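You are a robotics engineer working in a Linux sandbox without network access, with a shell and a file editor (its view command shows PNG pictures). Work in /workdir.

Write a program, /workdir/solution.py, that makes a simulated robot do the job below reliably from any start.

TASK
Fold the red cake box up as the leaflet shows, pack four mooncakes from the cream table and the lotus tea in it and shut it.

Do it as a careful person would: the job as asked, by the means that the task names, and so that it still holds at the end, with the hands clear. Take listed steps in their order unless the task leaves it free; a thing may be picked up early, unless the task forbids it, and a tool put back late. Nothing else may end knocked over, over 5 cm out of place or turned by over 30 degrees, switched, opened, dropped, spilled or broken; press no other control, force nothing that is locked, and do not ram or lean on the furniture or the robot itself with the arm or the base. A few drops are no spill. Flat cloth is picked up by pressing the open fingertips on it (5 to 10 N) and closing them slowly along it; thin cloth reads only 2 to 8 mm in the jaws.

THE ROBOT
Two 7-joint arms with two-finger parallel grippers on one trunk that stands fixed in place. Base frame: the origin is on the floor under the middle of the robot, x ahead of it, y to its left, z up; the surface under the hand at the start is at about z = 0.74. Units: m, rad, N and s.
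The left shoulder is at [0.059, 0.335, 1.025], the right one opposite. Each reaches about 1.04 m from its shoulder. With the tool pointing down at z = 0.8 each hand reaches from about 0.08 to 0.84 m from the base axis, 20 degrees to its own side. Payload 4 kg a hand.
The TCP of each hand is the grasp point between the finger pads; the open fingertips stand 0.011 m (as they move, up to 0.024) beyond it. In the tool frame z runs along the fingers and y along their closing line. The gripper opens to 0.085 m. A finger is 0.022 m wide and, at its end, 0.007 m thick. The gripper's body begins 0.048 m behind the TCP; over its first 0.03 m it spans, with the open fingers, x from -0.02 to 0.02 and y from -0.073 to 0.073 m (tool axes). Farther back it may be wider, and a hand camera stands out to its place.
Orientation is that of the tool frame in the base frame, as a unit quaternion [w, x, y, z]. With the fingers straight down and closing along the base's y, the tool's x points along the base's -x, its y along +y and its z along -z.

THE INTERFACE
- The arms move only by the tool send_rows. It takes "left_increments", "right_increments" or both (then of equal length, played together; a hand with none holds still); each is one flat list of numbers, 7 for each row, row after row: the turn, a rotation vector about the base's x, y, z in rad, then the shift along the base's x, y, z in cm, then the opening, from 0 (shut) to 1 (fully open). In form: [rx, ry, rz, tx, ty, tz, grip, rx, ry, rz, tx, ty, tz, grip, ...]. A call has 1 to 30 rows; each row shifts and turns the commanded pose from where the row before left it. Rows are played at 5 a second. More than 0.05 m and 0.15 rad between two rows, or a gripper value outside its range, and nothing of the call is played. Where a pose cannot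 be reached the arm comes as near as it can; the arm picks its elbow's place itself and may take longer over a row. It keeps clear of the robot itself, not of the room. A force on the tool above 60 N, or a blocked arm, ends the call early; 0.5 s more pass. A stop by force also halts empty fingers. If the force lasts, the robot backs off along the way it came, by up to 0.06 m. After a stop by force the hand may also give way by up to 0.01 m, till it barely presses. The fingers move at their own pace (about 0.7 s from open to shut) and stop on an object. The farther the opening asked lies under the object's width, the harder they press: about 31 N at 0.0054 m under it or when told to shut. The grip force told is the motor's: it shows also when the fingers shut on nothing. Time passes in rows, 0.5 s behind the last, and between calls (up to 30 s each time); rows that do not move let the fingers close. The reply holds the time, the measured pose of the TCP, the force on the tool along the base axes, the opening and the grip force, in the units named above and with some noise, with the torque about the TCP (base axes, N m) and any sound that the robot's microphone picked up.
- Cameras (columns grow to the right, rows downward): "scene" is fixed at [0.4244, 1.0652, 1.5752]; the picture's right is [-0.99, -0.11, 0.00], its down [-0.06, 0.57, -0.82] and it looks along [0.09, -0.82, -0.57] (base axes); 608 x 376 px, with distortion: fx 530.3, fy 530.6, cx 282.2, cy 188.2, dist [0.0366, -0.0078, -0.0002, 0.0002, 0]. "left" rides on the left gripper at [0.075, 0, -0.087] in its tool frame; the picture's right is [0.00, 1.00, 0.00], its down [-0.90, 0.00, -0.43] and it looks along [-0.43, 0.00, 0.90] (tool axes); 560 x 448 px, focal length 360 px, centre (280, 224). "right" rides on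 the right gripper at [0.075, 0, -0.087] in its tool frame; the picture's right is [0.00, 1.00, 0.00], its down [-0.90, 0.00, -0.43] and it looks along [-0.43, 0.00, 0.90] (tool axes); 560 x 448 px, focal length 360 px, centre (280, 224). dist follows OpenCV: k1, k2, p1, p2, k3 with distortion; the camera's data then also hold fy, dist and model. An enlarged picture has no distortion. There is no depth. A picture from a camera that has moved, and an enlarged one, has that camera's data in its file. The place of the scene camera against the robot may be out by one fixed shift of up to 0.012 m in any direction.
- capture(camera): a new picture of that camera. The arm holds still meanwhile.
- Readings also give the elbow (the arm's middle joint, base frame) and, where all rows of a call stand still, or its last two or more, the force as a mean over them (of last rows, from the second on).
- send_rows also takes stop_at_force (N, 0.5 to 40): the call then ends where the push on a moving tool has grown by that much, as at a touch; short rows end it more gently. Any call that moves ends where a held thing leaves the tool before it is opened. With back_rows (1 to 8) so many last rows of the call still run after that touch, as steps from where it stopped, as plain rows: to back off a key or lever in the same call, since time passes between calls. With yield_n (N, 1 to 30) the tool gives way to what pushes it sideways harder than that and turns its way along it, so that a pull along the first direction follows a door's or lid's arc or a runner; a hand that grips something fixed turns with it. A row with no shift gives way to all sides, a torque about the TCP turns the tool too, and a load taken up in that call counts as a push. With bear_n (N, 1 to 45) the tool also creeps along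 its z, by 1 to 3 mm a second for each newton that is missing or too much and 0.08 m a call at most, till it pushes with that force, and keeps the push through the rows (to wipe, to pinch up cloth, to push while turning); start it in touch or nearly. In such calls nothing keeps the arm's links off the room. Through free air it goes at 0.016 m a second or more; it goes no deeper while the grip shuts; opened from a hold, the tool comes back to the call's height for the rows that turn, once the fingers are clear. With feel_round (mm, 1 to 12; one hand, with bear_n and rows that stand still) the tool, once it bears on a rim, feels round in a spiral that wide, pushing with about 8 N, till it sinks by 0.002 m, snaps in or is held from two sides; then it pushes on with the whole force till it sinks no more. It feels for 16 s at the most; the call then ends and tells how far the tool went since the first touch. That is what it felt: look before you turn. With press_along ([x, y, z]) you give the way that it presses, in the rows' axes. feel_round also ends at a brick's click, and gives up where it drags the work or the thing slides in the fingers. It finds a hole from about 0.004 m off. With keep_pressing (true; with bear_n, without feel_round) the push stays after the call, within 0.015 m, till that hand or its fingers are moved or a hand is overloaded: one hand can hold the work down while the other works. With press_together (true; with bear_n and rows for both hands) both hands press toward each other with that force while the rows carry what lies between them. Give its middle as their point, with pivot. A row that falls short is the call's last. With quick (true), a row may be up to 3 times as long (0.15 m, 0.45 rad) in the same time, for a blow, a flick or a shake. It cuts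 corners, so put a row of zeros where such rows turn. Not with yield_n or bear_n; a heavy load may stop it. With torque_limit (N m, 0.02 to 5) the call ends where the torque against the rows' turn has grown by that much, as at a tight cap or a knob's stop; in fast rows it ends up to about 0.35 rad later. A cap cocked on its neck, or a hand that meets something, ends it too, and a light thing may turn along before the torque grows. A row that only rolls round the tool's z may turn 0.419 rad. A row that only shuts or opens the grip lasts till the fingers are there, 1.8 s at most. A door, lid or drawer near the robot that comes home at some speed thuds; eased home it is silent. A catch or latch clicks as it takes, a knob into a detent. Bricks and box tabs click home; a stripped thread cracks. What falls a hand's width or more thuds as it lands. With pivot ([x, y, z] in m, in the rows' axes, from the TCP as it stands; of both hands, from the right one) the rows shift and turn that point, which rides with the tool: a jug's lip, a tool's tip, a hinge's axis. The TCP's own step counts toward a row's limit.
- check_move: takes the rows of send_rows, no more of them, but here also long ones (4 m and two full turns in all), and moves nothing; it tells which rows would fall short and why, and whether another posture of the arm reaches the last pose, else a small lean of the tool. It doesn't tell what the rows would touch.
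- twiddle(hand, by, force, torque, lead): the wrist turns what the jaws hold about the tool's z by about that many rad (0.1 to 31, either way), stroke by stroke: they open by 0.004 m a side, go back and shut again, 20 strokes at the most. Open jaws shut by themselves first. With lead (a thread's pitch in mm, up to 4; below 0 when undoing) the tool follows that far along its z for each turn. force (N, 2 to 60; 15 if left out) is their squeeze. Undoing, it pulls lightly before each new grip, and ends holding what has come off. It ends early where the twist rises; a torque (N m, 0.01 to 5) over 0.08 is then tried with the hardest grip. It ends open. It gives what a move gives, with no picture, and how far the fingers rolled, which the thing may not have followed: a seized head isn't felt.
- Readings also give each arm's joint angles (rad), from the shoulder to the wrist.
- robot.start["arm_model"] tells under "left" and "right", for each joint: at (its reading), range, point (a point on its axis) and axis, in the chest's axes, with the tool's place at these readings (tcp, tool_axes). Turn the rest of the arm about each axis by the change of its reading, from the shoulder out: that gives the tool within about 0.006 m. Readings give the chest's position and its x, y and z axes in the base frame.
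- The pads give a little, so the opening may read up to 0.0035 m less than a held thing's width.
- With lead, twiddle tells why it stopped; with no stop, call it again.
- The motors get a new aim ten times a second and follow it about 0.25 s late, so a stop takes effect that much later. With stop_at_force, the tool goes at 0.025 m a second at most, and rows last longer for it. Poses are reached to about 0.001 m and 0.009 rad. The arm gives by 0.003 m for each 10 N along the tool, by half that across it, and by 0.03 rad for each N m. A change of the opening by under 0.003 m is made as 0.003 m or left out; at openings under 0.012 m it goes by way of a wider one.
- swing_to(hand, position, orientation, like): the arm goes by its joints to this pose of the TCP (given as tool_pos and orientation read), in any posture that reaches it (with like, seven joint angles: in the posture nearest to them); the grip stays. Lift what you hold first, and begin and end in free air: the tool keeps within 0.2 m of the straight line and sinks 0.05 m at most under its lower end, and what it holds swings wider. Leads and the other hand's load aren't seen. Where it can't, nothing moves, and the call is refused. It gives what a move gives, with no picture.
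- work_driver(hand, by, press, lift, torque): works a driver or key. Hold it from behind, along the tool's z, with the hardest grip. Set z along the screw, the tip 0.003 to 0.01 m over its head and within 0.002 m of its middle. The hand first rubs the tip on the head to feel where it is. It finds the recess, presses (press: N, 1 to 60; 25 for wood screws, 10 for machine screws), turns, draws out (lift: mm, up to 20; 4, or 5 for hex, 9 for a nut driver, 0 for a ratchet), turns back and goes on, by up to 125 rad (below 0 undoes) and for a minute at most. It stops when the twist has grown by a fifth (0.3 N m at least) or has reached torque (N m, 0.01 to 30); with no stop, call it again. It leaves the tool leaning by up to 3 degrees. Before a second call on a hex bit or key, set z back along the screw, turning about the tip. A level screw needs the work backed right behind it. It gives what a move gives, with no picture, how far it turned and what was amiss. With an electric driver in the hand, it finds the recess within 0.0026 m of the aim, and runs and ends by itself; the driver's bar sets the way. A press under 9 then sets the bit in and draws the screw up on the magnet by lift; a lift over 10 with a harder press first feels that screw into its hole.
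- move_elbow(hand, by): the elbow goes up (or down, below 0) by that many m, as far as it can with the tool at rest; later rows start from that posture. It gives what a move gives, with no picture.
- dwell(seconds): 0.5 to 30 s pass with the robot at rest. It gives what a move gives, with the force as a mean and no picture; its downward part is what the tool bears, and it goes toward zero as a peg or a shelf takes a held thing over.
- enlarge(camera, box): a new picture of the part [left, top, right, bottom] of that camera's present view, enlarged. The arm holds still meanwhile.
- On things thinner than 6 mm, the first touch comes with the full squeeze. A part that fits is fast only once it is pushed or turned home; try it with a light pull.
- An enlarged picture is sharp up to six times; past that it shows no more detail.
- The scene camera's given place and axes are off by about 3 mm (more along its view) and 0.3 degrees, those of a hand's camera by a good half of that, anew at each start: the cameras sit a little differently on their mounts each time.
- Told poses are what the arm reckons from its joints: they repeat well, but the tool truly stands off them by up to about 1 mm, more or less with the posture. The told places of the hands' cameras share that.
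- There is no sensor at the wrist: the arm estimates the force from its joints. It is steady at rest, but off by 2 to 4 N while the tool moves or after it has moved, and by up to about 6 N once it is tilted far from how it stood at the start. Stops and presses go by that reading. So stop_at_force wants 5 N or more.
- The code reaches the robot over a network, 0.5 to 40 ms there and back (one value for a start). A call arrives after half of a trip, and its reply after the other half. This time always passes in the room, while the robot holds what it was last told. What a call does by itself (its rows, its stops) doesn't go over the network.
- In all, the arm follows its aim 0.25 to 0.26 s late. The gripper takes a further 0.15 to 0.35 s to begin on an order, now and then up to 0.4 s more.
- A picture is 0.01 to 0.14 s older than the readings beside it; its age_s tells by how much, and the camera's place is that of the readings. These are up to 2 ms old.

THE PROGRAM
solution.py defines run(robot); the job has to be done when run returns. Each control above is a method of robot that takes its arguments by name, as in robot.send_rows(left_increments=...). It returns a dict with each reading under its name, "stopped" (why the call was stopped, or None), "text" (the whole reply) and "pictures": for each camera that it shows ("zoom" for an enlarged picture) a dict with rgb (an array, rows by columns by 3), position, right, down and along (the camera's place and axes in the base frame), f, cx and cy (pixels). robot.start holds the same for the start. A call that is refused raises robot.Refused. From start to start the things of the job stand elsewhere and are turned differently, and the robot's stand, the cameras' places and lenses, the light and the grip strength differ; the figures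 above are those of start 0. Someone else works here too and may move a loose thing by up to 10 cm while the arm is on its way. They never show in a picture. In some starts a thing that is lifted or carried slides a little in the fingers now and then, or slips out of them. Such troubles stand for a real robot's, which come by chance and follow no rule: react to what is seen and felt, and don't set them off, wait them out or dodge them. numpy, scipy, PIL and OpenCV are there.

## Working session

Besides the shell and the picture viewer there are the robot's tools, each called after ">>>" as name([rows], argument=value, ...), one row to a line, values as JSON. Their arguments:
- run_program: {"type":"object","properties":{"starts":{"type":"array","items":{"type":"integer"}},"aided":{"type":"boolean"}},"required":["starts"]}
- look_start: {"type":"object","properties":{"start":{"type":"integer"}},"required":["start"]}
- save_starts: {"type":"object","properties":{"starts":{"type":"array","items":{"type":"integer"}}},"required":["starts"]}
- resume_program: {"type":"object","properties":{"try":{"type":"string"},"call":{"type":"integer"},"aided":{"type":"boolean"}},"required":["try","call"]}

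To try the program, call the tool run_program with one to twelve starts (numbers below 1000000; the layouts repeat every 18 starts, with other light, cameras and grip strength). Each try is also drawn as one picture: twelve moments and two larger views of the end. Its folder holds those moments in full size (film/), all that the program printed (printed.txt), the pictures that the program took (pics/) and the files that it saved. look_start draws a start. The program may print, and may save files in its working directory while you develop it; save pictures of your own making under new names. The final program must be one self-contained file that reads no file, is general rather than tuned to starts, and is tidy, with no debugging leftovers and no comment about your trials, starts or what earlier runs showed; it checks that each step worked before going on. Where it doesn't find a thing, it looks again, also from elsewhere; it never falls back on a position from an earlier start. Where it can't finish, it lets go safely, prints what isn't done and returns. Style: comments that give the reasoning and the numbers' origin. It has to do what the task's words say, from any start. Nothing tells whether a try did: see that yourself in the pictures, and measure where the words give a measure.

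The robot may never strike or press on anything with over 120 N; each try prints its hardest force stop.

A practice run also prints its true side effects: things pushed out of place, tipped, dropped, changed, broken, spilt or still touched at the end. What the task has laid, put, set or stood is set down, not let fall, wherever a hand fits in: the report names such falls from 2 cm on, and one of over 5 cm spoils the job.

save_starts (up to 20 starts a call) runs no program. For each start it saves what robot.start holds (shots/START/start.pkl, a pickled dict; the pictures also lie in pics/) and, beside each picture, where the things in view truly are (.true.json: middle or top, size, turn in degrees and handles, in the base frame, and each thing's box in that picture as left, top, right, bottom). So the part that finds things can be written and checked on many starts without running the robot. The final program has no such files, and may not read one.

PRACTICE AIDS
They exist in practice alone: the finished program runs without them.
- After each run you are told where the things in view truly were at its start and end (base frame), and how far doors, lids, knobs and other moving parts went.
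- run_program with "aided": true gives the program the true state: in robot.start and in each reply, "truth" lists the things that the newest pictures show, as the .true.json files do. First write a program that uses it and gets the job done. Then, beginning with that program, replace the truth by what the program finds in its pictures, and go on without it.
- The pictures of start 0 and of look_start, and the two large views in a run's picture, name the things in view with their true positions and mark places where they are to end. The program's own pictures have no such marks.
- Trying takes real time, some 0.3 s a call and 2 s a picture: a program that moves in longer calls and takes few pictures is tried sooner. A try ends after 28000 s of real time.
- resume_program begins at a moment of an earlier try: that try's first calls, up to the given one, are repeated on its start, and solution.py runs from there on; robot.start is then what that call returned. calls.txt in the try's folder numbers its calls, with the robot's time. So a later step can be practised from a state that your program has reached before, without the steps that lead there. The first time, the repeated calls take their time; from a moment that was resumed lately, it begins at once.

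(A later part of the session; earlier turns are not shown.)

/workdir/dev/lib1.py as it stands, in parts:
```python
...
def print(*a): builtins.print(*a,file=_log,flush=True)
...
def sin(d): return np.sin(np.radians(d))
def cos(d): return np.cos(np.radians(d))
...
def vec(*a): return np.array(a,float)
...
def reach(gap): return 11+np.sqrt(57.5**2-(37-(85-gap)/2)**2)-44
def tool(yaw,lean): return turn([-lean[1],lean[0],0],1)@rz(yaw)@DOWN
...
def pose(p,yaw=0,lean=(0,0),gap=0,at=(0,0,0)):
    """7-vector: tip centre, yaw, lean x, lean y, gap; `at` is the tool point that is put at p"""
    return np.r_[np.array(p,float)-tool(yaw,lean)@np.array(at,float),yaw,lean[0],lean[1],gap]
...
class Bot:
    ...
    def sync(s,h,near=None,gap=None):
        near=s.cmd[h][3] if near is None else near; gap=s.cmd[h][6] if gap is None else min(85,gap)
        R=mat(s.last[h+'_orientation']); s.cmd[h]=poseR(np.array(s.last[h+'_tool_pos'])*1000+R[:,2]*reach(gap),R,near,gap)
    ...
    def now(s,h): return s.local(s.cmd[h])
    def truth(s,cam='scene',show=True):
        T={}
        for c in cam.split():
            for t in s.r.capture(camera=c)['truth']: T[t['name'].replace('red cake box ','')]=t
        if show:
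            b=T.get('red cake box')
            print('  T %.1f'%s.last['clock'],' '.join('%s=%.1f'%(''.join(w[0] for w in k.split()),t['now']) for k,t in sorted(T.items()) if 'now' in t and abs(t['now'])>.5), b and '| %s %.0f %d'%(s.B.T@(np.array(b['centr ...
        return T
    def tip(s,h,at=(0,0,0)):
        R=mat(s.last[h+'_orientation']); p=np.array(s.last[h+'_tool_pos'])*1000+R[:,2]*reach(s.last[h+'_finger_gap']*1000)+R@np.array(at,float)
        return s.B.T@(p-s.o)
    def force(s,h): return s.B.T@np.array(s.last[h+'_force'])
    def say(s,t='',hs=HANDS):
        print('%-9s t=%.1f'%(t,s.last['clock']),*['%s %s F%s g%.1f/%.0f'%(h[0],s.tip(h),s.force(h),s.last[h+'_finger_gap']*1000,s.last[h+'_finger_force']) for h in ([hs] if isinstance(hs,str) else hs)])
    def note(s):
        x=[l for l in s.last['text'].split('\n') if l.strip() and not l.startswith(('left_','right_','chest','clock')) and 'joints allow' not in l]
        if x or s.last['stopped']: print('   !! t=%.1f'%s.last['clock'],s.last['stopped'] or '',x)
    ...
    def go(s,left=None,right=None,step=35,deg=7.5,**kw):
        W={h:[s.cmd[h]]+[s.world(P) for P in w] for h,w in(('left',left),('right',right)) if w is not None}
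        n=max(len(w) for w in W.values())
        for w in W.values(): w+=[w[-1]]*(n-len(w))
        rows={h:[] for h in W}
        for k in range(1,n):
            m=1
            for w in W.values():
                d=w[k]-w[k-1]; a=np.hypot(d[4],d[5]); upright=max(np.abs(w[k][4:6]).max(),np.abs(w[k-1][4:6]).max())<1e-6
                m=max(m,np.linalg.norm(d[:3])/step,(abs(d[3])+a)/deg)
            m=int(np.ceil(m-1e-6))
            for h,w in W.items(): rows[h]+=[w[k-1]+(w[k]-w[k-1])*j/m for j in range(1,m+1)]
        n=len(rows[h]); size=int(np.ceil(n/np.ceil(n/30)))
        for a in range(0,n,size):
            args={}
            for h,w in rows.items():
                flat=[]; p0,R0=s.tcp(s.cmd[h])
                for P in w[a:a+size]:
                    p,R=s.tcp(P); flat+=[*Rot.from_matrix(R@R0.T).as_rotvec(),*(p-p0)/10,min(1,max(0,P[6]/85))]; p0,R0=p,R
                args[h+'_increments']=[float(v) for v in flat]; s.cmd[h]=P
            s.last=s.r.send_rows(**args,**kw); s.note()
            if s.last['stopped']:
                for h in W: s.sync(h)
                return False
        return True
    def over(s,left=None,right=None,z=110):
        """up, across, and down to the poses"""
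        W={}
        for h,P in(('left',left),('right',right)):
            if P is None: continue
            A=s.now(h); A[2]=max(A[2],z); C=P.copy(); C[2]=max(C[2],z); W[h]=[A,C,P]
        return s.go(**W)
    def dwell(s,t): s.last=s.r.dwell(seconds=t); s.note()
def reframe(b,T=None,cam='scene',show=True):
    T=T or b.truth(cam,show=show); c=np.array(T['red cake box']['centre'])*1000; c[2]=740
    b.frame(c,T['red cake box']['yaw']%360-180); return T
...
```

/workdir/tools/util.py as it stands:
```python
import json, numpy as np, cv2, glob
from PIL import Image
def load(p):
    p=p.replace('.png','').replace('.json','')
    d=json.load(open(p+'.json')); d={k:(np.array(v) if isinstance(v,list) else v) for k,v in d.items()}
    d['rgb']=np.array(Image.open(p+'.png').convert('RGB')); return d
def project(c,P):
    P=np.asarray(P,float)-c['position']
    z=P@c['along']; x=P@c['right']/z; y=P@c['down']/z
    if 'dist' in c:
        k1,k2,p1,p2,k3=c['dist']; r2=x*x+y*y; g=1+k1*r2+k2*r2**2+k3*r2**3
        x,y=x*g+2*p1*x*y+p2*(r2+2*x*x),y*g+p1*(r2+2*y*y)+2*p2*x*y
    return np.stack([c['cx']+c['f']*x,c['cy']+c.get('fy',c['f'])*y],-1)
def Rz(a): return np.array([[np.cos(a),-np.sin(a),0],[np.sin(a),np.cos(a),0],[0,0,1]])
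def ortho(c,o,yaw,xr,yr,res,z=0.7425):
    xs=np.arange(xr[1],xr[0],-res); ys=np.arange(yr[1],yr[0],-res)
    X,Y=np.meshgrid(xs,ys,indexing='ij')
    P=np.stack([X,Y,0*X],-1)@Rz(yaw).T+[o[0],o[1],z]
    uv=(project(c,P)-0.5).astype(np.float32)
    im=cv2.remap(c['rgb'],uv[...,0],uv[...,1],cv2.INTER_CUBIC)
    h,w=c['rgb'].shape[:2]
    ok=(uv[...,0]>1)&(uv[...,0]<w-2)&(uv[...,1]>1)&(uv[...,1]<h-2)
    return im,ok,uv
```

View /workdir/runs/017_start17/film.png

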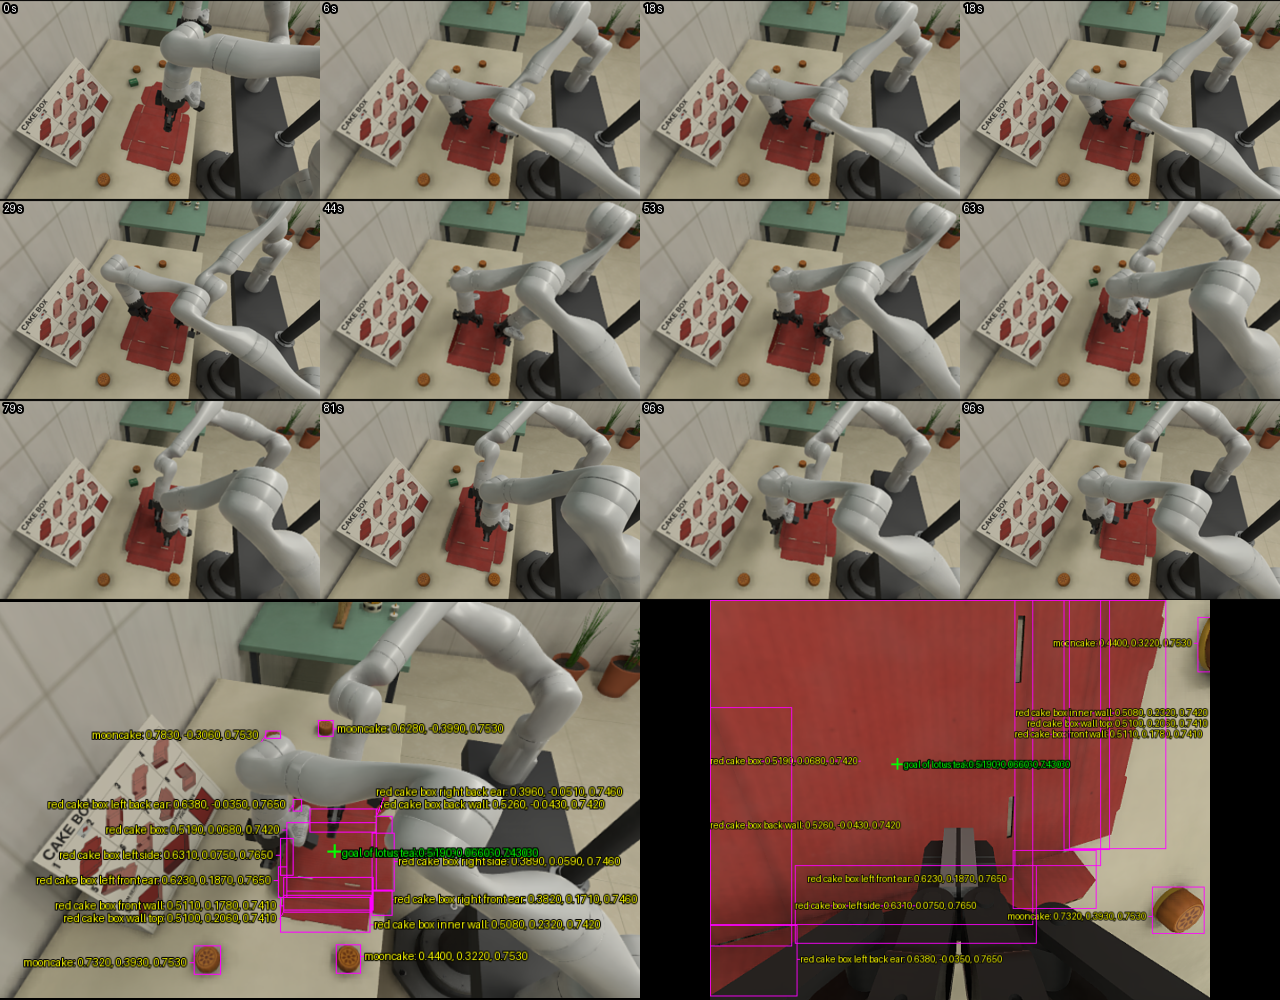

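```bash
cd /workdir; sed -i "s/and 'joints allow' not in l\]/and 'joints allow' not in l and 'stops so far' not in l]/" dev/lib1.py
cat > dev/s2.py <<'EOF'
class Crease:
    """poses in the plane across a crease: u outward from the hinge, z up, a = lean outward"""
    def __init__(s,hinge,u,yaw): s.H=vec(*hinge,0); s.u=vec(*u,0); s.yaw=yaw
    def at(s,u,z,a,g,side=0,back=0):
        # point given is `side` along the closing line (outward) and `back` up the finger from the tip centre
        c=vec(cos(a),-sin(a)); f=vec(sin(a),cos(a)); p=vec(u,z)-side*c-back*f
        return pose(s.H+s.u*p[0]+EZ*p[1],s.yaw,s.u[:2]*a,g)
def pinch_lift(b,h,C,L=47,top=60,N=22,pre=5,slide=8):
    ui=L+4-85-3.5
    def P(ui,a,g,dz): return C.at(ui,6.5+dz,a,g,-(g/2+3.5),3.5)
    b.over(**{h:P(ui,2.5,85,10)},z=70); f0=b.force(h)
    b.go(**{h:[P(ui,2.5,85,1),P(ui,2.5,85,-7)]},step=4); b.say('down',h)
    dz=-7-np.clip((N-(b.force(h)-f0)[2])*.35,-3,5)
    b.go(**{h:[P(ui,2.5,85,dz)]}); b.say('down2 %.1f'%dz,h)
    b.go(**{h:[P(ui,2.5,g,dz) for g in (81,81,77.5,77.5,74,74)]+[P(ui,2.5,74,dz+.01)]}); b.say('squeeze',h)
    for ths in ((3,6,10,15,20),np.arange(25,top+1,5)):
        W=[]
        for th in ths:
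            E=vec(L*cos(th)-1.5*sin(th),1.5+L*sin(th)+1.5*cos(th)); u=ui+slide*th/top; d=E-vec(u,6.5)
            W.append(P(u,-np.degrees(np.arctan2(d[1],d[0])),np.hypot(*d)-3.5-pre,dz))
        b.go(**{h:W},deg=3); b.say('th%d'%th,h); b.truth()
    b.dwell(1.5)
    A=b.now(h); a=-np.hypot(*A[4:6])
    b.go(**{h:[P(u,a,A[6],0),P(u,a*.6,85,4),P(u,0,85,50)]}); b.say('off',h)
def grip_fold(b,h,C,th0,L=47,top=130,lean=25,hold=6):
    E=vec(L*cos(th0),1.5+L*sin(th0)); g=36; deep=20
    def A(g,side,back): return C.at(E[0],E[1],lean,g,side,back)
    b.over(**{h:A(g,g/2-8,-8)},z=70)
    b.go(**{h:[A(g,g/2-8,deep-6)]},step=10); b.say('astride',h)
    def G(th,r,g=0): return C.at(r*cos(th),1.5+r*sin(th),90-th,g)
    r=L-deep-2
    b.go(**{h:[A(g,g/2-8,deep-6)+(G(90-lean,r)-A(g,g/2-8,deep-6))*k/6 for k in range(1,7)]}); b.say('shut',h); b.truth()
    b.go(**{h:[G(th,r-1) for th in np.arange(90-lean,top+1,5)]}); b.say('top',h); b.truth()
    b.dwell(hold)
    b.go(**{h:[G(th,r) for th in np.arange(top,76,-7)]+[G(77,r,30),G(77,r+.1,30),G(77,r+50,30)]}); b.say('off',h)
def run(robot):
    b=Bot(robot); reframe(b)
    b.go(right=[pose([-100,-380,200],-125,gap=85)])
    for sx in (1,-1):
        C=Crease((sx*106.5,0),(sx,0),90)
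        pinch_lift(b,'left',C); T=reframe(b,cam='scene left')
        grip_fold(b,'left',C,T[('left' if sx>0 else 'right')+' side']['now']); reframe(b,cam='scene left')
EOF
cat dev/lib1.py dev/s2.py > solution.py
```

```text
(no output)
```

>>> run_program(starts=[17], aided=true)

```text
start 17: the program ran to its end; ended at 79 s after 46 calls; force stops 0; side effects: none; picture: runs/018_start17/film.png
truly, at the start (base frame, m): red cake box middle [0.56, 0.101, 0.741], turned 178.0 degrees; mooncake middle [0.732, 0.393, 0.753], turned -93.0 degrees; red cake box inside top [0.56, 0.099, 0.743], turned 178.0 degrees; mooncake middle [0.628, -0.399, 0.753], turned -175.0 degrees; mooncake middle [0.783, -0.306, 0.753], turned 62.0 degrees; mooncake middle [0.44, 0.322, 0.753], turned -67.0 degrees; lotus tea middle [0.77, -0.187, 0.754], turned 34.0 degrees; red cake box front wall middle [0.564, 0.212, 0.741], turned to -0.0 degrees (shut 90.0, open 0.0); red cake box right front ear middle [0.434, 0.218, 0.741], turned to -0.0 degrees (shut 90.0, open 0.0); red cake box wall top middle [0.565, 0.239, 0.741], turned to -0.0 degrees (shut 90.0, open 0.0); red cake box inner wall middle [0.566, 0.266, 0.741], turned to -0.0 degrees (shut 90.0, open 0.0); red cake box lid flap middle [0.55, -0.216, 0.741], turned to 0.0 degrees (shut 90.0, open 0.0); red cake box right side middle [0.43, 0.105, 0.741], turned to 0.0 degrees (shut 90.0, open 0.0); red cake box lid middle [0.554, -0.115, 0.741], turned to 0.0 degrees (shut 90.0, open 0.0); red cake box right lid wing middle [0.433, -0.114, 0.741], turned to 0.0 degrees (shut 90.0, open 0.0); red cake box left front ear middle [0.695, 0.209, 0.741], turned to -0.0 degrees (shut 90.0, open 0.0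)
truly, at the end (base frame, m): red cake box middle [0.565, 0.101, 0.742], turned 178.0 degrees; mooncake middle [0.732, 0.393, 0.753], turned -93.0 degrees; red cake box inside top [0.565, 0.099, 0.743], turned 178.0 degrees; mooncake middle [0.628, -0.399, 0.753], turned -175.0 degrees; mooncake middle [0.783, -0.306, 0.753], turned 62.0 degrees; mooncake middle [0.44, 0.322, 0.753], turned -67.0 degrees; lotus tea middle [0.77, -0.187, 0.754], turned 34.0 degrees; red cake box right side middle [0.435, 0.105, 0.742], turned to 0.0 degrees (shut 90.0, open 0.0); red cake box right back ear middle [0.431, -0.005, 0.742], turned to 0.1 degrees (shut 90.0, open 0.0); red cake box right front ear middle [0.439, 0.218, 0.742], turned to 0.1 degrees (shut 90.0, open 0.0); red cake box front wall middle [0.569, 0.212, 0.742], turned to 0.0 degrees (shut 90.0, open 0.0); red cake box back wall middle [0.562, -0.01, 0.742], turned to -0.0 degrees (shut 90.0, open 0.0); red cake box lid flap middle [0.555, -0.216, 0.741], turned to 0.0 degrees (shut 90.0, open 0.0); red cake box wall top middle [0.57, 0.239, 0.742], turned to -0.0 degrees (shut 90.0, open 0.0); red cake box right lid wing middle [0.437, -0.114, 0.742], turned to 0.0 degrees (shut 90.0, open 0.0); red cake box inner wall middle [0.571, 0.266, 0.742], turned to -0.0 degrees (shut 90.0, open 0.0)
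truly, parts that move: red cake box front wall turns from 90 (shut) to 0 (open) degrees: -0 at the start, -0 to -0 on the way, 0 at the end; red cake box right front ear turns from 90 (shut) to 0 (open) degrees: -0 at the start, -0 to 0.1 on the way, 0.1 at the end; red cake box wall top turns from 90 (shut) to 0 (open) degrees: -0 at the start, -0 to -0 on the way, -0 at the end; red cake box inner wall turns from 90 (shut) to 0 (open) degrees: -0 at the start, -0 to -0 on the way, -0 at the end; red cake box lid flap turns from 90 (shut) to 0 (open) degrees: 0 at the start, 0 to 0 on the way, 0 at the end; red cake box right side turns from 90 (shut) to 0 (open) degrees: 0 at the start, 0 to 0 on the way, 0 at the end; red cake box lid turns from 90 (shut) to 0 (open) degrees: 0 at the start, 0 to 0 on the way, 0 at the end; red cake box right lid wing turns from 90 (shut) to 0 (open) degrees: 0 at the start, 0 to 0 on the way, 0 at the end
```

```bash
cd /workdir; cat runs/018_start17/log.txt; ls runs/018_start17/pics
```

```text
  T 0.0  | [560. 101. 741.] -2 0
down      t=9.2 l [116.6  -0.1   1. ] F[-2.4  3.7  9.6] g86.0/2
down2 -11.7 t=9.9 l [116.7  -0.1   0.8] F[-3.2  3.8 14.9] g86.0/2
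   !! t=12.8 stopped in row 7 (left hand): the held thing left the tool; the commanded pose is now the measured one ['stopped in row 7 (left hand): the held thing left the tool; the commanded pose is now the measured one']
squeeze   t=12.8 l [113.9  -0.5   1.1] F[0.2 1.9 2.5] g74.0/0
   !! t=14.8 stopped in row 5 (left hand): the held thing left the tool; the commanded pose is now the measured one ['stopped in row 5 (left hand): the held thing left the tool; the commanded pose is now the measured one']
th20      t=14.8 l [109.8  -1.3  -0.4] F[0.2 0.5 3.6] g72.0/0
  T 14.8  | [ 4.  -0.9  1. ] 0 0
th60      t=18.5 l [104.2  -0.7  11.1] F[0.5 0.3 1.9] g56.0/0
  T 18.5  | [ 6.  -0.8  1. ] 0 0
off       t=22.6 l [122.8  -0.6  53. ] F[-1.2  3.1 -0.6] g85.3/0
  T 22.6  | [5.  0.2 2. ] 0 0
   !! t=24.6  ['left hand out of reach, approached as far as the arm can: row 3 (row 3: joint 4 at its end (1 is at the shoulder); short by 0.005 m and 0.052 rad)']
astride   t=25.7 l [119.1   0.1  42.7] F[ 0.2  1.5 -0.4] g36.5/0
shut      t=27.4 l [98.  -0.1 74. ] F[ 0.9  2.6 -0.2] g0.0/36
  T 27.4  | [0. 0. 2.] 0 0
top       t=30.9 l [69.9 -1.7 77.2] F[ 0.9  2.9 -1.3] g0.0/35
  T 30.9  | [0. 0. 2.] 0 0
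off       t=40.6 l [103.6  -0.9 125.5] F[-0.5  0.6 -0.3] g30.0/0
  T 40.6  | [0. 0. 2.] 0 0
down      t=44.7 l [-137.2   -1.3   46.1] F[-1.4  2.   0.5] g85.3/0
down2 -12.0 t=45.4 l [-137.1   -1.3   41.9] F[-3.   1.7 -0.4] g85.3/0
squeeze   t=47.3 l [-131.    -1.6   42.1] F[-1.6 -0.7  0.4] g74.5/0
th20      t=49.3 l [-131.5   -1.6   48.8] F[-1.5  0.8  0.4] g71.2/0
  T 49.3  | [0. 0. 2.] 0 0
th60      t=52.9 l [-125.    -0.9   59.2] F[1.5 1.2 0.1] g56.5/0
  T 52.9  | [0. 0. 2.] 0 0
off       t=56.6 l [-145.5   -0.5  105.3] F[0.9 0.  0. ] g85.3/0
  T 56.6  | [0. 0. 2.] 0 0
astride   t=63.4 l [-159.2   -0.4   48.3] F[-2.1  0.7 -0.5] g35.5/0
shut      t=65.1 l [-137.4   -0.3   80.4] F[ 1.3  0.  -1.3] g0.0/36
  T 65.1  | [0. 0. 2.] 0 0
top       t=68.9 l [-111.3    0.2   68.4] F[0.1 2.9 0.5] g0.0/36
  T 68.9  | [0. 0. 2.] 0 0
off       t=78.7 l [-143.5    0.7  128.9] F[ 0.3  1.6 -1.3] g30.0/0
  T 78.7  | [0. 0. 2.] 0 0
000_left.json
000_left.png
000_right.json
000_right.png
000_scene.json
000_scene.png
001_scene.json
001_scene.png
010_scene.json
010_scene.png
012_scene.json
012_scene.png
015_scene.json
015_scene.png
016_left.json
016_left.png
020_scene.json
020_scene.png
022_scene.json
022_scene.png
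026_scene.json
026_scene.png
027_left.json
027_left.png
034_scene.json
034_scene.png
036_scene.json
036_scene.png
039_scene.json
039_scene.png
040_left.json
040_left.png
045_scene.json
045_scene.png
047_scene.json
047_scene.png
051_scene.json
051_scene.png
052_left.json
052_left.png
```

```bash
cd /workdir; cat runs/018_start17/calls.txt | head -14; python3 - <<'EOF'
import pickle,json,glob,numpy as np
for k in range(18):
    T={}
    for f in glob.glob(f'shots/{k}/pics/*.true.json'):
        d=json.load(open(f))
        for t in (d if isinstance(d,list) else d.get('things',d)):
            T.setdefault(t['name'],t)
    b=T.get('red cake box'); l=T.get('box leaflet')
    print(k,b and (b['centre'],round(b['yaw']%360-180)), l and (l['centre'],l['yaw']), [n for n in T if 'table' in n])
print(T.keys()); print(b); print(l)
EOF
```

```text
1 0.0 s capture
2 4.0 s send_rows
3 7.7 s send_rows
4 9.2 s send_rows
5 9.9 s send_rows
6 12.8 s send_rows
7 14.8 s send_rows
8 14.8 s capture
9 18.5 s send_rows
10 18.6 s capture
11 20.6 s dwell
12 22.6 s send_rows
13 22.6 s capture
14 22.6 s capture
0 ([0.47, -0.036, 0.741], -2) None []
1 ([0.528, 0.014, 0.741], -31) None []
2 ([0.515, 0.061, 0.741], -22) None []
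3 ([0.489, 0.015, 0.741], 21) None []
4 ([0.594, 0.08, 0.741], -32) None []
5 ([0.583, 0.047, 0.741], -5) None []
6 ([0.602, 0.075, 0.741], -7) None []
7 ([0.641, 0.13, 0.741], -14) None []
8 ([0.483, 0.101, 0.741], -36) None []
9 ([0.546, 0.074, 0.741], -23) None []
10 ([0.572, 0.063, 0.741], 13) None []
11 ([0.522, 0.049, 0.741], 3) None []
12 ([0.616, 0.074, 0.741], 11) None []
13 ([0.607, 0.079, 0.742], -16) None []
14 ([0.541, 0.159, 0.741], -13) None []
15 ([0.485, 0.026, 0.741], -13) None []
16 ([0.526, -0.033, 0.741], 3) None []
17 ([0.56, 0.101, 0.741], -2) None []
dict_keys(['red cake box', 'mooncake', 'red cake box inside', 'lotus tea', 'red cake box front wall', 'red cake box right front ear', 'red cake box wall top', 'red cake box inner wall', 'red cake box lid flap', 'red cake box right side', 'red cake box lid', 'red cake box right lid wing', 'red cake box left front ear'])
{'name': 'red cake box', 'centre': [0.56, 0.101, 0.741], 'size': [0.213, 0.173, 0.003], 'yaw': 178.0, 'tilt': 0, 'foot_top_z': [0.74, 0.743], 'box': [250, 212, 343, 285]}
None
```

```bash
cd /workdir; cat > tools/tops.py <<'EOF'
import sys; sys.path.insert(0,'tools')
from util import *
tiles=[]
for k in range(18):
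    acc=None
    for cam in ('scene','left','right'):
        c=load(f'shots/{k}/pics/000_{cam}')
        im,ok,uv=ortho(c,(0,0),0,(0.2,1.1),(-0.6,0.6),0.004,0.74)
        im=im*ok[...,None]
        if acc is None: acc=im.copy()
        else:
            good=ok&(im.max(-1)>70); acc[good]=im[good]
    acc=np.ascontiguousarray(acc)
    for x in np.arange(.3,1.01,.1): 
        r=int((1.1-x)/.004); cv2.line(acc,(0,r),(300,r),(0,0,255) if abs(x-.5)<.01 else (0,160,255),1) if abs(x-.5)<.01 else cv2.line(acc,(140,r),(160,r),(0,0,255),1)
    cv2.putText(acc,str(k),(3,15),0,.5,(255,255,0),2)
    tiles.append(acc)
Image.fromarray(np.vstack([np.hstack(tiles[i:i+5]+[tiles[0]*0]*(5-len(tiles[i:i+5]))) for i in range(0,18,5)])).save('view/a.png')
EOF
python3 tools/tops.py
```

```text
(no output)
```

View /workdir/view/a.png

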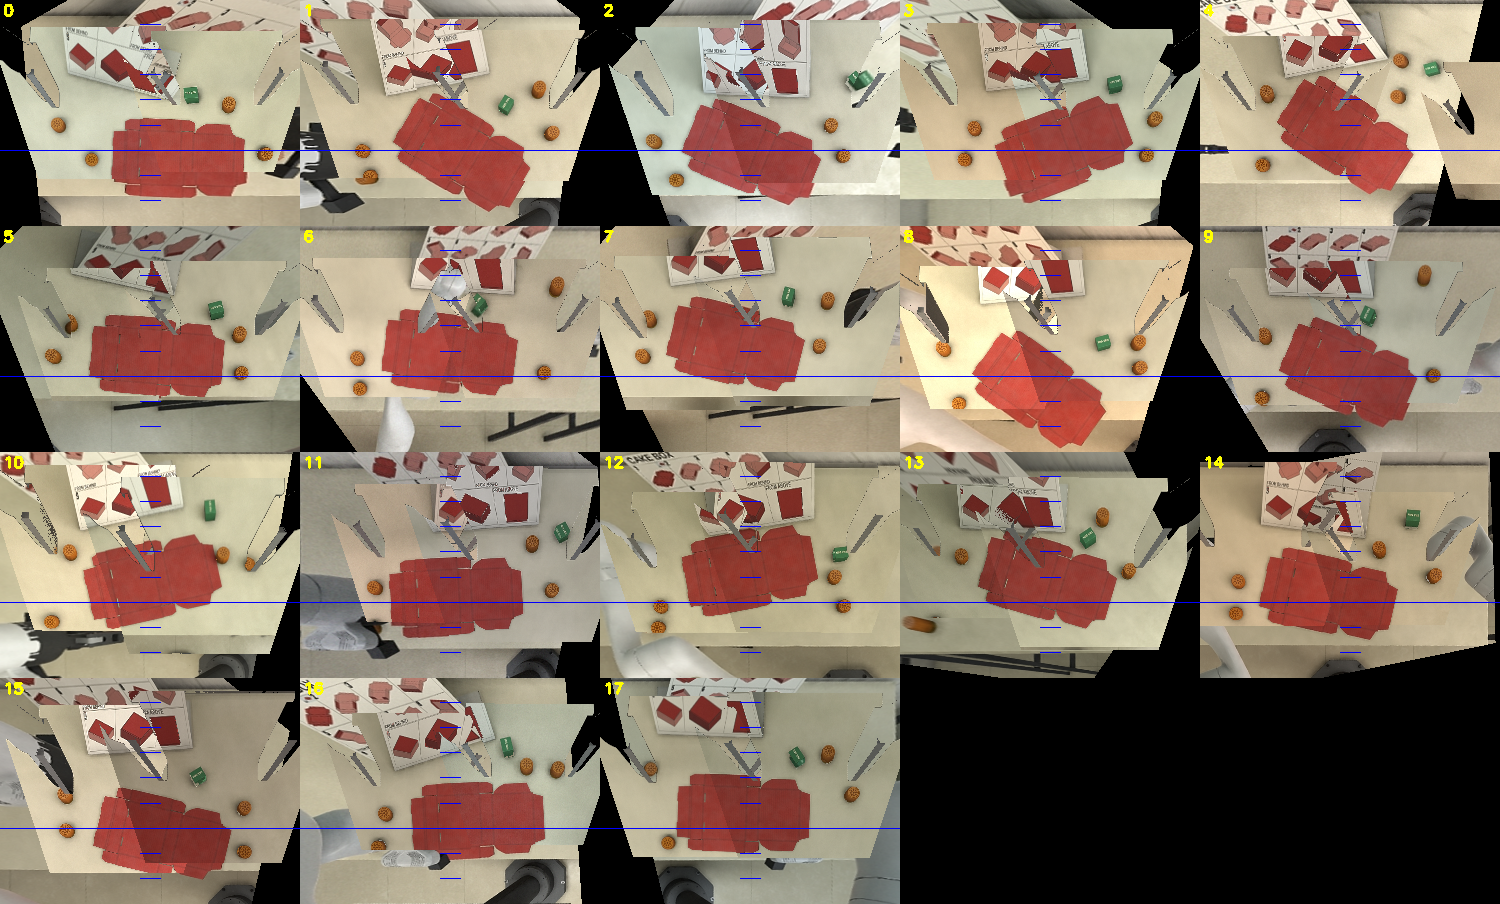

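```bash
cd /workdir; python3 - <<'EOF'
s=open('dev/lib1.py').read()
s=s.replace("""            if s.last['stopped']:
                for h in W: s.sync(h)
                return False""","""            if s.last['stopped'] or 'out of reach' in s.last['text']:
                for h in W: s.sync(h)
                return False""")
open('dev/lib1.py','w').write(s)
EOF
python3 - <<'EOF'
s=open('/workdir/dev/s2.py').read()
open('/workdir/dev/crease.py','w').write(s[:s.index('def pinch_lift')])
EOF
cat > dev/e2.py <<'EOF'
def tips(b,h,C,t):
    g=b.last[h+'_finger_gap']*1000; out=[]
    for k in(-1,1):
        p=b.tip(h,(0,k*(g/2+3.5),-3.5))-C.H; out.append((p@C.u,p[2]-3.5))
    out.sort(); F=b.force(h); tq=b.B.T@np.array(b.last[h+'_wrist_torque'])
    print('%-8s in(%.1f %.1f) out(%.1f %.1f) g%.1f/%.0f Fu%.1f Fz%.1f tq%.2f'%(t,out[0][0]+3.5,out[0][1],out[1][0]-3.5,out[1][1],g,b.last[h+'_finger_force'],F@C.u,F[2],tq@np.cross(C.u,EZ)))
def trial(b,h,C,a0,N,L=47):
    print('--- a',a0,'N',N)
    ui=L+3-85-3.5
    def P(ui,a,g,dz): return C.at(ui,6.5+dz,a,g,-(g/2+3.5),3.5)
    b.over(**{h:P(ui,a0,85,10)},z=40); f0=b.force(h); tips(b,h,C,'free')
    dz=-9
    b.go(**{h:[P(ui,a0,85,1),P(ui,a0,85,dz)]},step=4); tips(b,h,C,'down')
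    k=-dz/(b.force(h)-f0)[2]; dz=max(-25,-k*N)
    b.go(**{h:[P(ui,a0,85,dz)]},step=4); tips(b,h,C,'d%.1f'%dz)
    for g in (81.5,78,74.5):
        ok=b.go(**{h:[P(ui,a0,g,dz)]*3}); tips(b,h,C,'g%.1f'%g)
        if not ok: break
    b.truth(h); b.r.enlarge(camera=h,box=[0,200,560,448])
    if ok:
        for a in (-1,-3,-6,-10):
            ok=b.go(**{h:[P(ui,a,74.5,dz)]},deg=2); tips(b,h,C,'a%.1f'%a)
            if not ok: break
        b.truth(h)
        b.go(**{h:[P(ui,a0,74.5,dz)]},deg=3)
    b.go(**{h:[P(ui,a0,85,10)]})
    reframe(b,cam=h+' scene')
def run(robot):
    b=Bot(robot); reframe(b)
    b.go(right=[pose([-100,-380,200],-125,gap=85)])
    C=Crease((106.5,0),(1,0),90)
    trial(b,'left',C,2.5,30)
    trial(b,'left',C,1.2,30)
    trial(b,'left',C,3.5,40)
EOF
sed -i 's/m=int(np.ceil(m-1e-6))/m=max(1,int(np.ceil(m-1e-6)))/' dev/lib1.py
cat dev/lib1.py dev/crease.py dev/e2.py > solution.py
```

```text
(no output)
```

>>> run_program(starts=[11], aided=true)

```text
start 11: the program ran to its end; ended at 54 s after 53 calls; force stops 0; side effects: none; picture: runs/019_start11/film.png
truly, at the start (base frame, m): red cake box middle [0.522, 0.049, 0.741], turned -177.0 degrees; mooncake middle [0.542, -0.404, 0.753], turned 138.0 degrees; red cake box inside top [0.522, 0.047, 0.743], turned -177.0 degrees; mooncake middle [0.399, 0.297, 0.753], turned -57.0 degrees; mooncake middle [0.724, -0.328, 0.753], turned -159.0 degrees; mooncake middle [0.555, 0.291, 0.753], turned -59.0 degrees; lotus tea middle [0.767, -0.446, 0.754], turned -152.0 degrees; red cake box front wall middle [0.516, 0.159, 0.741], turned to -0.0 degrees (shut 90.0, open 0.0); red cake box wall top middle [0.515, 0.187, 0.741], turned to -0.0 degrees (shut 90.0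, open 0.0); red cake box inner wall middle [0.514, 0.213, 0.741], turned to -0.0 degrees (shut 90.0, open 0.0); red cake box left front ear middle [0.647, 0.168, 0.741], turned to -0.0 degrees (shut 90.0, open 0.0); red cake box left side middle [0.653, 0.055, 0.741], turned to 0.0 degrees (shut 90.0, open 0.0); red cake box right front ear middle [0.386, 0.154, 0.741], turned to -0.0 degrees (shut 90.0, open 0.0); red cake box right side middle [0.392, 0.042, 0.741], turned to 0.0 degrees (shut 90.0, open 0.0); red cake box back wall middle [0.528, -0.062, 0.741], turned to -0.0 degrees (shut 90.0, open 0.0); red cake box left back ear middle [0.658, -0.055, 0.741], turned to 0.0 degrees (shut 90.0, open 0.0)
truly, at the end (base frame, m): red cake box middle [0.508, 0.043, 0.742], turned -176.0 degrees; mooncake middle [0.542, -0.404, 0.753], turned 138.0 degrees; mooncake middle [0.724, -0.328, 0.753], turned -159.0 degrees; mooncake middle [0.555, 0.291, 0.753], turned -59.0 degrees; lotus tea middle [0.767, -0.446, 0.754], turned -152.0 degrees; red cake box left side middle [0.639, 0.053, 0.742], turned to 1.0 degrees (shut 90.0, open 0.0); red cake box left front ear middle [0.63, 0.165, 0.742], turned to 0.1 degrees (shut 90.0, open 0.0); red cake box left back ear middle [0.646, -0.057, 0.742], turned to 0.1 degrees (shut 90.0, open 0.0); red cake box front wall middle [0.5, 0.154, 0.742], turned to 0.0 degrees (shut 90.0, open 0.0); red cake box back wall middle [0.516, -0.067, 0.742], turned to -0.0 degrees (shut 90.0, open 0.0); red cake box wall top middle [0.498, 0.181, 0.742], turned to -0.0 degrees (shut 90.0, open 0.0); red cake box inner wall middle [0.496, 0.208, 0.742], turned to -0.0 degrees (shut 90.0, open 0.0); red cake box left lid wing middle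 [0.645, -0.166, 0.742], turned to 0.0 degrees (shut 90.0, open 0.0); red cake box lid flap middle [0.532, -0.273, 0.741], turned to 0.0 degrees (shut 90.0, open 0.0); red cake box lid middle [0.524, -0.172, 0.741], turned to 0.0 degrees (shut 90.0, open 0.0); red cake box right side middle [0.378, 0.034, 0.742], turned to 0.0 degrees (shut 90.0, open 0.0)
truly, parts that move: red cake box front wall turns from 90 (shut) to 0 (open) degrees: -0 at the start, -0 to -0 on the way, 0 at the end; red cake box wall top turns from 90 (shut) to 0 (open) degrees: -0 at the start, -0 to -0 on the way, -0 at the end; red cake box inner wall turns from 90 (shut) to 0 (open) degrees: -0 at the start, -0 to -0 on the way, -0 at the end; red cake box left front ear turns from 90 (shut) to 0 (open) degrees: -0 at the start, -0 to 0.1 on the way, 0.1 at the end; red cake box left side turns from 90 (shut) to 0 (open) degrees: 0 at the start, 0 to 16.7 on the way, 1 at the end; red cake box right front ear turns from 90 (shut) to 0 (open) degrees: -0 at the start, -0 to -0 on the way, -0 at the end; red cake box right side turns from 90 (shut) to 0 (open) degrees: 0 at the start, 0 to 0 on the way, 0 at the end; red cake box back wall turns from 90 (shut) to 0 (open) degrees: -0 at the start, -0 to -0 on the way, -0 at the end
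```

```bash
cd /workdir; cat runs/019*/log.txt; ls runs/019*/pics | grep zoom
```

```text
  T 0.0  | [522.  49. 741.] 3 0
--- a 2.5 N 30
free     in(-35.1 13.6) out(49.9 9.5) g85.1/0 Fu0.4 Fz0.8 tq0.02
down     in(-34.6 3.0) out(51.4 -0.5) g86.1/0 Fu-0.8 Fz12.5 tq-0.20
d-23.1   in(-33.0 2.9) out(53.7 -1.2) g86.8/1 Fu-4.9 Fz29.7 tq-0.63
g81.5    in(-32.2 2.3) out(52.8 -1.2) g85.1/16 Fu-0.4 Fz28.7 tq-0.85
g78.0    in(-31.6 2.7) out(51.2 -0.3) g82.8/14 Fu0.5 Fz27.5 tq-0.47
g74.5    in(-30.4 2.5) out(49.4 -0.1) g79.9/20 Fu1.7 Fz27.2 tq-0.35
  T 15.2  | [ 1.9 -1.1  1. ] 0 0
a-1.0    in(-30.7 2.4) out(49.2 3.3) g79.9/20 Fu7.1 Fz25.0 tq-1.35
a-3.0    in(-30.7 2.3) out(48.7 5.8) g79.5/18 Fu7.6 Fz22.0 tq-1.33
a-6.0    in(-31.4 1.9) out(48.2 9.7) g79.9/20 Fu6.2 Fz24.4 tq-1.38
a-10.0   in(-34.6 0.5) out(47.0 14.9) g82.8/20 Fu4.5 Fz19.6 tq-1.11
  T 18.8 ls=16.6 | [ 1.9 -1.1  1. ] 0 0
  T 22.2 ls=0.8 | [-0.1 -1.   2. ] 0 0
--- a 1.2 N 30
free     in(-35.1 15.1) out(50.0 13.0) g85.1/0 Fu1.6 Fz1.2 tq-0.21
down     in(-35.3 2.6) out(50.1 -0.0) g85.5/1 Fu-0.6 Fz11.9 tq-0.45
d-25.0   in(-33.5 2.7) out(52.6 -0.6) g86.1/2 Fu-6.8 Fz33.4 tq-0.94
g81.5    in(-34.9 1.9) out(51.2 -0.2) g86.1/10 Fu-4.6 Fz32.6 tq-0.83
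g78.0    in(-35.6 1.8) out(50.5 0.1) g86.1/16 Fu-3.0 Fz29.2 tq-0.58
g74.5    in(-33.3 2.1) out(49.5 -0.1) g82.8/19 Fu2.1 Fz29.9 tq-1.01
  T 30.9 ls=0.9 | [ 2.  -0.1  1. ] 0 0
a-1.0    in(-34.7 1.9) out(49.5 2.4) g84.2/20 Fu3.6 Fz23.5 tq-1.26
a-3.0    in(-35.3 1.8) out(49.1 5.2) g84.5/22 Fu2.9 Fz26.0 tq-1.24
a-6.0    in(-37.5 0.7) out(48.6 8.8) g86.5/21 Fu1.6 Fz23.9 tq-1.25
a-10.0   in(-37.1 -0.9) out(47.9 13.8) g86.1/19 Fu2.7 Fz19.7 tq-0.93
  T 34.5 ls=15.6 | [ 2.  -0.1  1. ] 0 0
   !! t=36.1 stopped in row 4 (left hand): the held thing left the tool; the commanded pose is now the measured one ['stopped in row 4 (left hand): the held thing left the tool; the commanded pose is now the measured one']
  T 37.3 ls=1.3 | [-7.1 -1.6  2. ] 1 0
--- a 3.5 N 40
free     in(-34.3 9.5) out(50.3 3.5) g84.8/0 Fu0.9 Fz-0.2 tq-0.16
down     in(-31.6 3.3) out(55.1 -1.6) g86.8/2 Fu0.1 Fz17.7 tq0.01
d-20.1   in(-31.1 3.0) out(55.6 -1.7) g86.8/2 Fu-5.2 Fz33.7 tq-0.19
g81.5    in(-31.1 3.1) out(55.6 -1.8) g86.8/10 Fu-0.3 Fz29.7 tq-0.19
g78.0    in(-29.3 2.9) out(53.4 -1.1) g82.8/18 Fu0.0 Fz29.6 tq-0.05
g74.5    in(-28.4 2.5) out(50.5 -0.5) g78.9/16 Fu-0.5 Fz28.7 tq0.42
  T 46.0 ls=0.7 | [ 1.9 -1.1  1. ] 0 0
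a-1.0    in(-34.7 0.3) out(50.4 1.2) g85.1/20 Fu3.6 Fz21.4 tq-0.81
a-3.0    in(-35.9 -0.9) out(50.1 3.0) g86.1/20 Fu4.7 Fz20.9 tq-0.90
a-6.0    in(-35.4 -1.3) out(49.7 7.0) g85.5/18 Fu4.0 Fz21.3 tq-0.90
a-10.0   in(-32.8 -12.5) out(43.8 2.7) g77.9/7 Fu3.1 Fz9.6 tq0.01
  T 51.3  | [-6.1 -1.6  1. ] 0 0
   !! t=53.0 stopped in row 3 (left hand): the held thing left the tool; the commanded pose is now the measured one ['stopped in row 3 (left hand): the held thing left the tool; the commanded pose is now the measured one']
  T 54.0 ls=1.0 | [-7.2 -2.5  2. ] 0 0
012_zoom.json
012_zoom.png
031_zoom.json
031_zoom.png
050_zoom.json
050_zoom.png
```

```bash
cd /workdir; python3 - <<'EOF'
s=open('dev/e2.py').read()
open('dev/crease.py','a').write(s[:s.index('def trial')])
EOF
cat > dev/e2.py <<'EOF'
def trial(b,h,C,a0,N,ui,pre,top=20,L=47):
    print('--- a',a0,'N',N,'ui',ui,'pre',pre)
    g0=L+3-ui-3.5
    def P(ui,a,g,dz,under=0):
        Q=C.at(ui,6.5+dz,a,g,-(g/2+3.5),3.5)
        if under: Q[:3]+=tool(Q[3],Q[4:6])[:,2]*(reach(g-under)-reach(g)); Q[6]=g-under
        return Q
    b.over(**{h:P(ui,a0,g0,10)},z=40); f0=b.force(h); tips(b,h,C,'free')
    dz=-9
    b.go(**{h:[P(ui,a0,g0,1),P(ui,a0,g0,dz)]},step=4); tips(b,h,C,'down')
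    k=-dz/(b.force(h)-f0)[2]; dz=max(-22,-k*N)
    b.go(**{h:[P(ui,a0,g0,dz)]},step=4); tips(b,h,C,'d%.1f'%dz)
    ok=b.go(**{h:[P(ui,a0,g0-3,dz,u) for u in (0,0,pre/2,pre/2,pre,pre)]}); tips(b,h,C,'squeeze')
    if ok:
        for ths in ((2,4),(7,10),(15,20),(25,30,35),(40,45,50)):
            if ths[-1]>top: break
            W=[]
            for th in ths:
                E=vec(L*cos(th)-1.5*sin(th),1.5+L*sin(th)+1.5*cos(th)); d=E-vec(ui,6.5)
                W.append(P(ui,-np.degrees(np.arctan2(d[1],d[0])),np.hypot(*d)-3.5,dz,pre))
            ok=b.go(**{h:W},deg=3); tips(b,h,C,'th%.1f'%th)
            if not ok: break
        b.truth(h)
    a=-np.hypot(*b.now(h)[4:6])
    b.go(**{h:[P(ui,a,g0,0),P(ui,a/2,g0+8,5),P(ui,a0,g0+8,20)]})
    reframe(b,cam=h+' scene')
def run(robot):
    b=Bot(robot); reframe(b)
    b.go(right=[pose([-100,-380,200],-125,gap=85)])
    C=Crease((106.5,0),(1,0),90)
    trial(b,'left',C,3.5,20,-20,8,10)
    trial(b,'left',C,3.5,14,-20,8,10)
    trial(b,'left',C,5,20,-12,8,10)
    trial(b,'left',C,2,20,-12,8,10)
    trial(b,'left',C,3.5,20,-20,8,50)
    C=Crease((-106.5,0),(-1,0),90)
    trial(b,'left',C,3.5,20,-20,8,50)
EOF
cat dev/lib1.py dev/crease.py dev/e2.py > solution.py
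```

```text
(no output)
```

>>> run_program(starts=[11], aided=true)

```text
start 11: the program ran to its end; ended at 69 s after 56 calls; force stops 0; side effects: none; picture: runs/020_start11/film.png
truly, at the start (base frame, m): red cake box middle [0.522, 0.049, 0.741], turned -177.0 degrees; mooncake middle [0.542, -0.404, 0.753], turned 138.0 degrees; red cake box inside top [0.522, 0.047, 0.743], turned -177.0 degrees; mooncake middle [0.399, 0.297, 0.753], turned -57.0 degrees; mooncake middle [0.724, -0.328, 0.753], turned -159.0 degrees; mooncake middle [0.555, 0.291, 0.753], turned -59.0 degrees; lotus tea middle [0.767, -0.446, 0.754], turned -152.0 degrees; red cake box front wall middle [0.516, 0.159, 0.741], turned to -0.0 degrees (shut 90.0, open 0.0); red cake box wall top middle [0.515, 0.187, 0.741], turned to -0.0 degrees (shut 90.0, open 0.0); red cake box inner wall middle [0.514, 0.213, 0.741], turned to -0.0 degrees (shut 90.0, open 0.0); red cake box left front ear middle [0.647, 0.168, 0.741], turned to -0.0 degrees (shut 90.0, open 0.0); red cake box left side middle [0.653, 0.055, 0.741], turned to 0.0 degrees (shut 90.0, open 0.0); red cake box right front ear middle [0.386, 0.154, 0.741], turned to -0.0 degrees (shut 90.0, open 0.0); red cake box right side middle [0.392, 0.042, 0.741], turned to 0.0 degrees (shut 90.0, open 0.0); red cake box back wall middle [0.528, -0.062, 0.741], turned to -0.0 degrees (shut 90.0, open 0.0); red cake box left back ear middle [0.658, -0.055, 0.741], turned to 0.0 degrees (shut 90.0, open 0.0)
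truly, at the end (base frame, m): red cake box middle [0.511, 0.045, 0.742], turned -176.0 degrees; mooncake middle [0.542, -0.404, 0.753], turned 138.0 degrees; mooncake middle [0.724, -0.328, 0.753], turned -159.0 degrees; mooncake middle [0.555, 0.291, 0.753], turned -59.0 degrees; lotus tea middle [0.767, -0.446, 0.754], turned -152.0 degrees; red cake box right side middle [0.381, 0.035, 0.742], turned to 0.0 degrees (shut 90.0, open 0.0); red cake box right back ear middle [0.389, -0.075, 0.742], turned to 0.0 degrees (shut 90.0, open 0.0); red cake box right front ear middle [0.373, 0.148, 0.742], turned to 0.0 degrees (shut 90.0, open 0.0); red cake box front wall middle [0.503, 0.155, 0.742], turned to 0.0 degrees (shut 90.0, open 0.0); red cake box back wall middle [0.519, -0.066, 0.742], turned to 0.0 degrees (shut 90.0, open 0.0); red cake box wall top middle [0.501, 0.183, 0.742], turned to 0.0 degrees (shut 90.0, open 0.0); red cake box inner wall middle [0.499, 0.209, 0.742], turned to 0.0 degrees (shut 90.0, open 0.0); red cake box right lid wing middle [0.407, -0.183, 0.742], turned to 0.0 degrees (shut 90.0, open 0.0); red cake box lid flap middle [0.534, -0.272, 0.741], turned to 0.0 degrees (shut 90.0, open 0.0); red cake box lid middle [0.527, -0.171, 0.742], turned to -0.0 degrees (shut 90.0, open 0.0); red cake box left side middle [0.642, 0.054, 0.742], turned to 0.3 degrees (shut 90.0, open 0.0)
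truly, parts that move: red cake box front wall turns from 90 (shut) to 0 (open) degrees: -0 at the start, -0 to -0 on the way, 0 at the end; red cake box wall top turns from 90 (shut) to 0 (open) degrees: -0 at the start, -0 to -0 on the way, 0 at the end; red cake box inner wall turns from 90 (shut) to 0 (open) degrees: -0 at the start, -0 to -0 on the way, 0 at the end; red cake box left front ear turns from 90 (shut) to 0 (open) degrees: -0 at the start, -0 to -0 on the way, 0 at the end; red cake box left side turns from 90 (shut) to 0 (open) degrees: 0 at the start, -0.1 to 7.5 on the way, 0.3 at the end; red cake box right front ear turns from 90 (shut) to 0 (open) degrees: -0 at the start, -0 to -0 on the way, 0 at the end; red cake box right side turns from 90 (shut) to 0 (open) degrees: 0 at the start, 0 to 5 on the way, 0 at the end; red cake box back wall turns from 90 (shut) to 0 (open) degrees: -0 at the start, -0 to -0 on the way, 0 at the end
```

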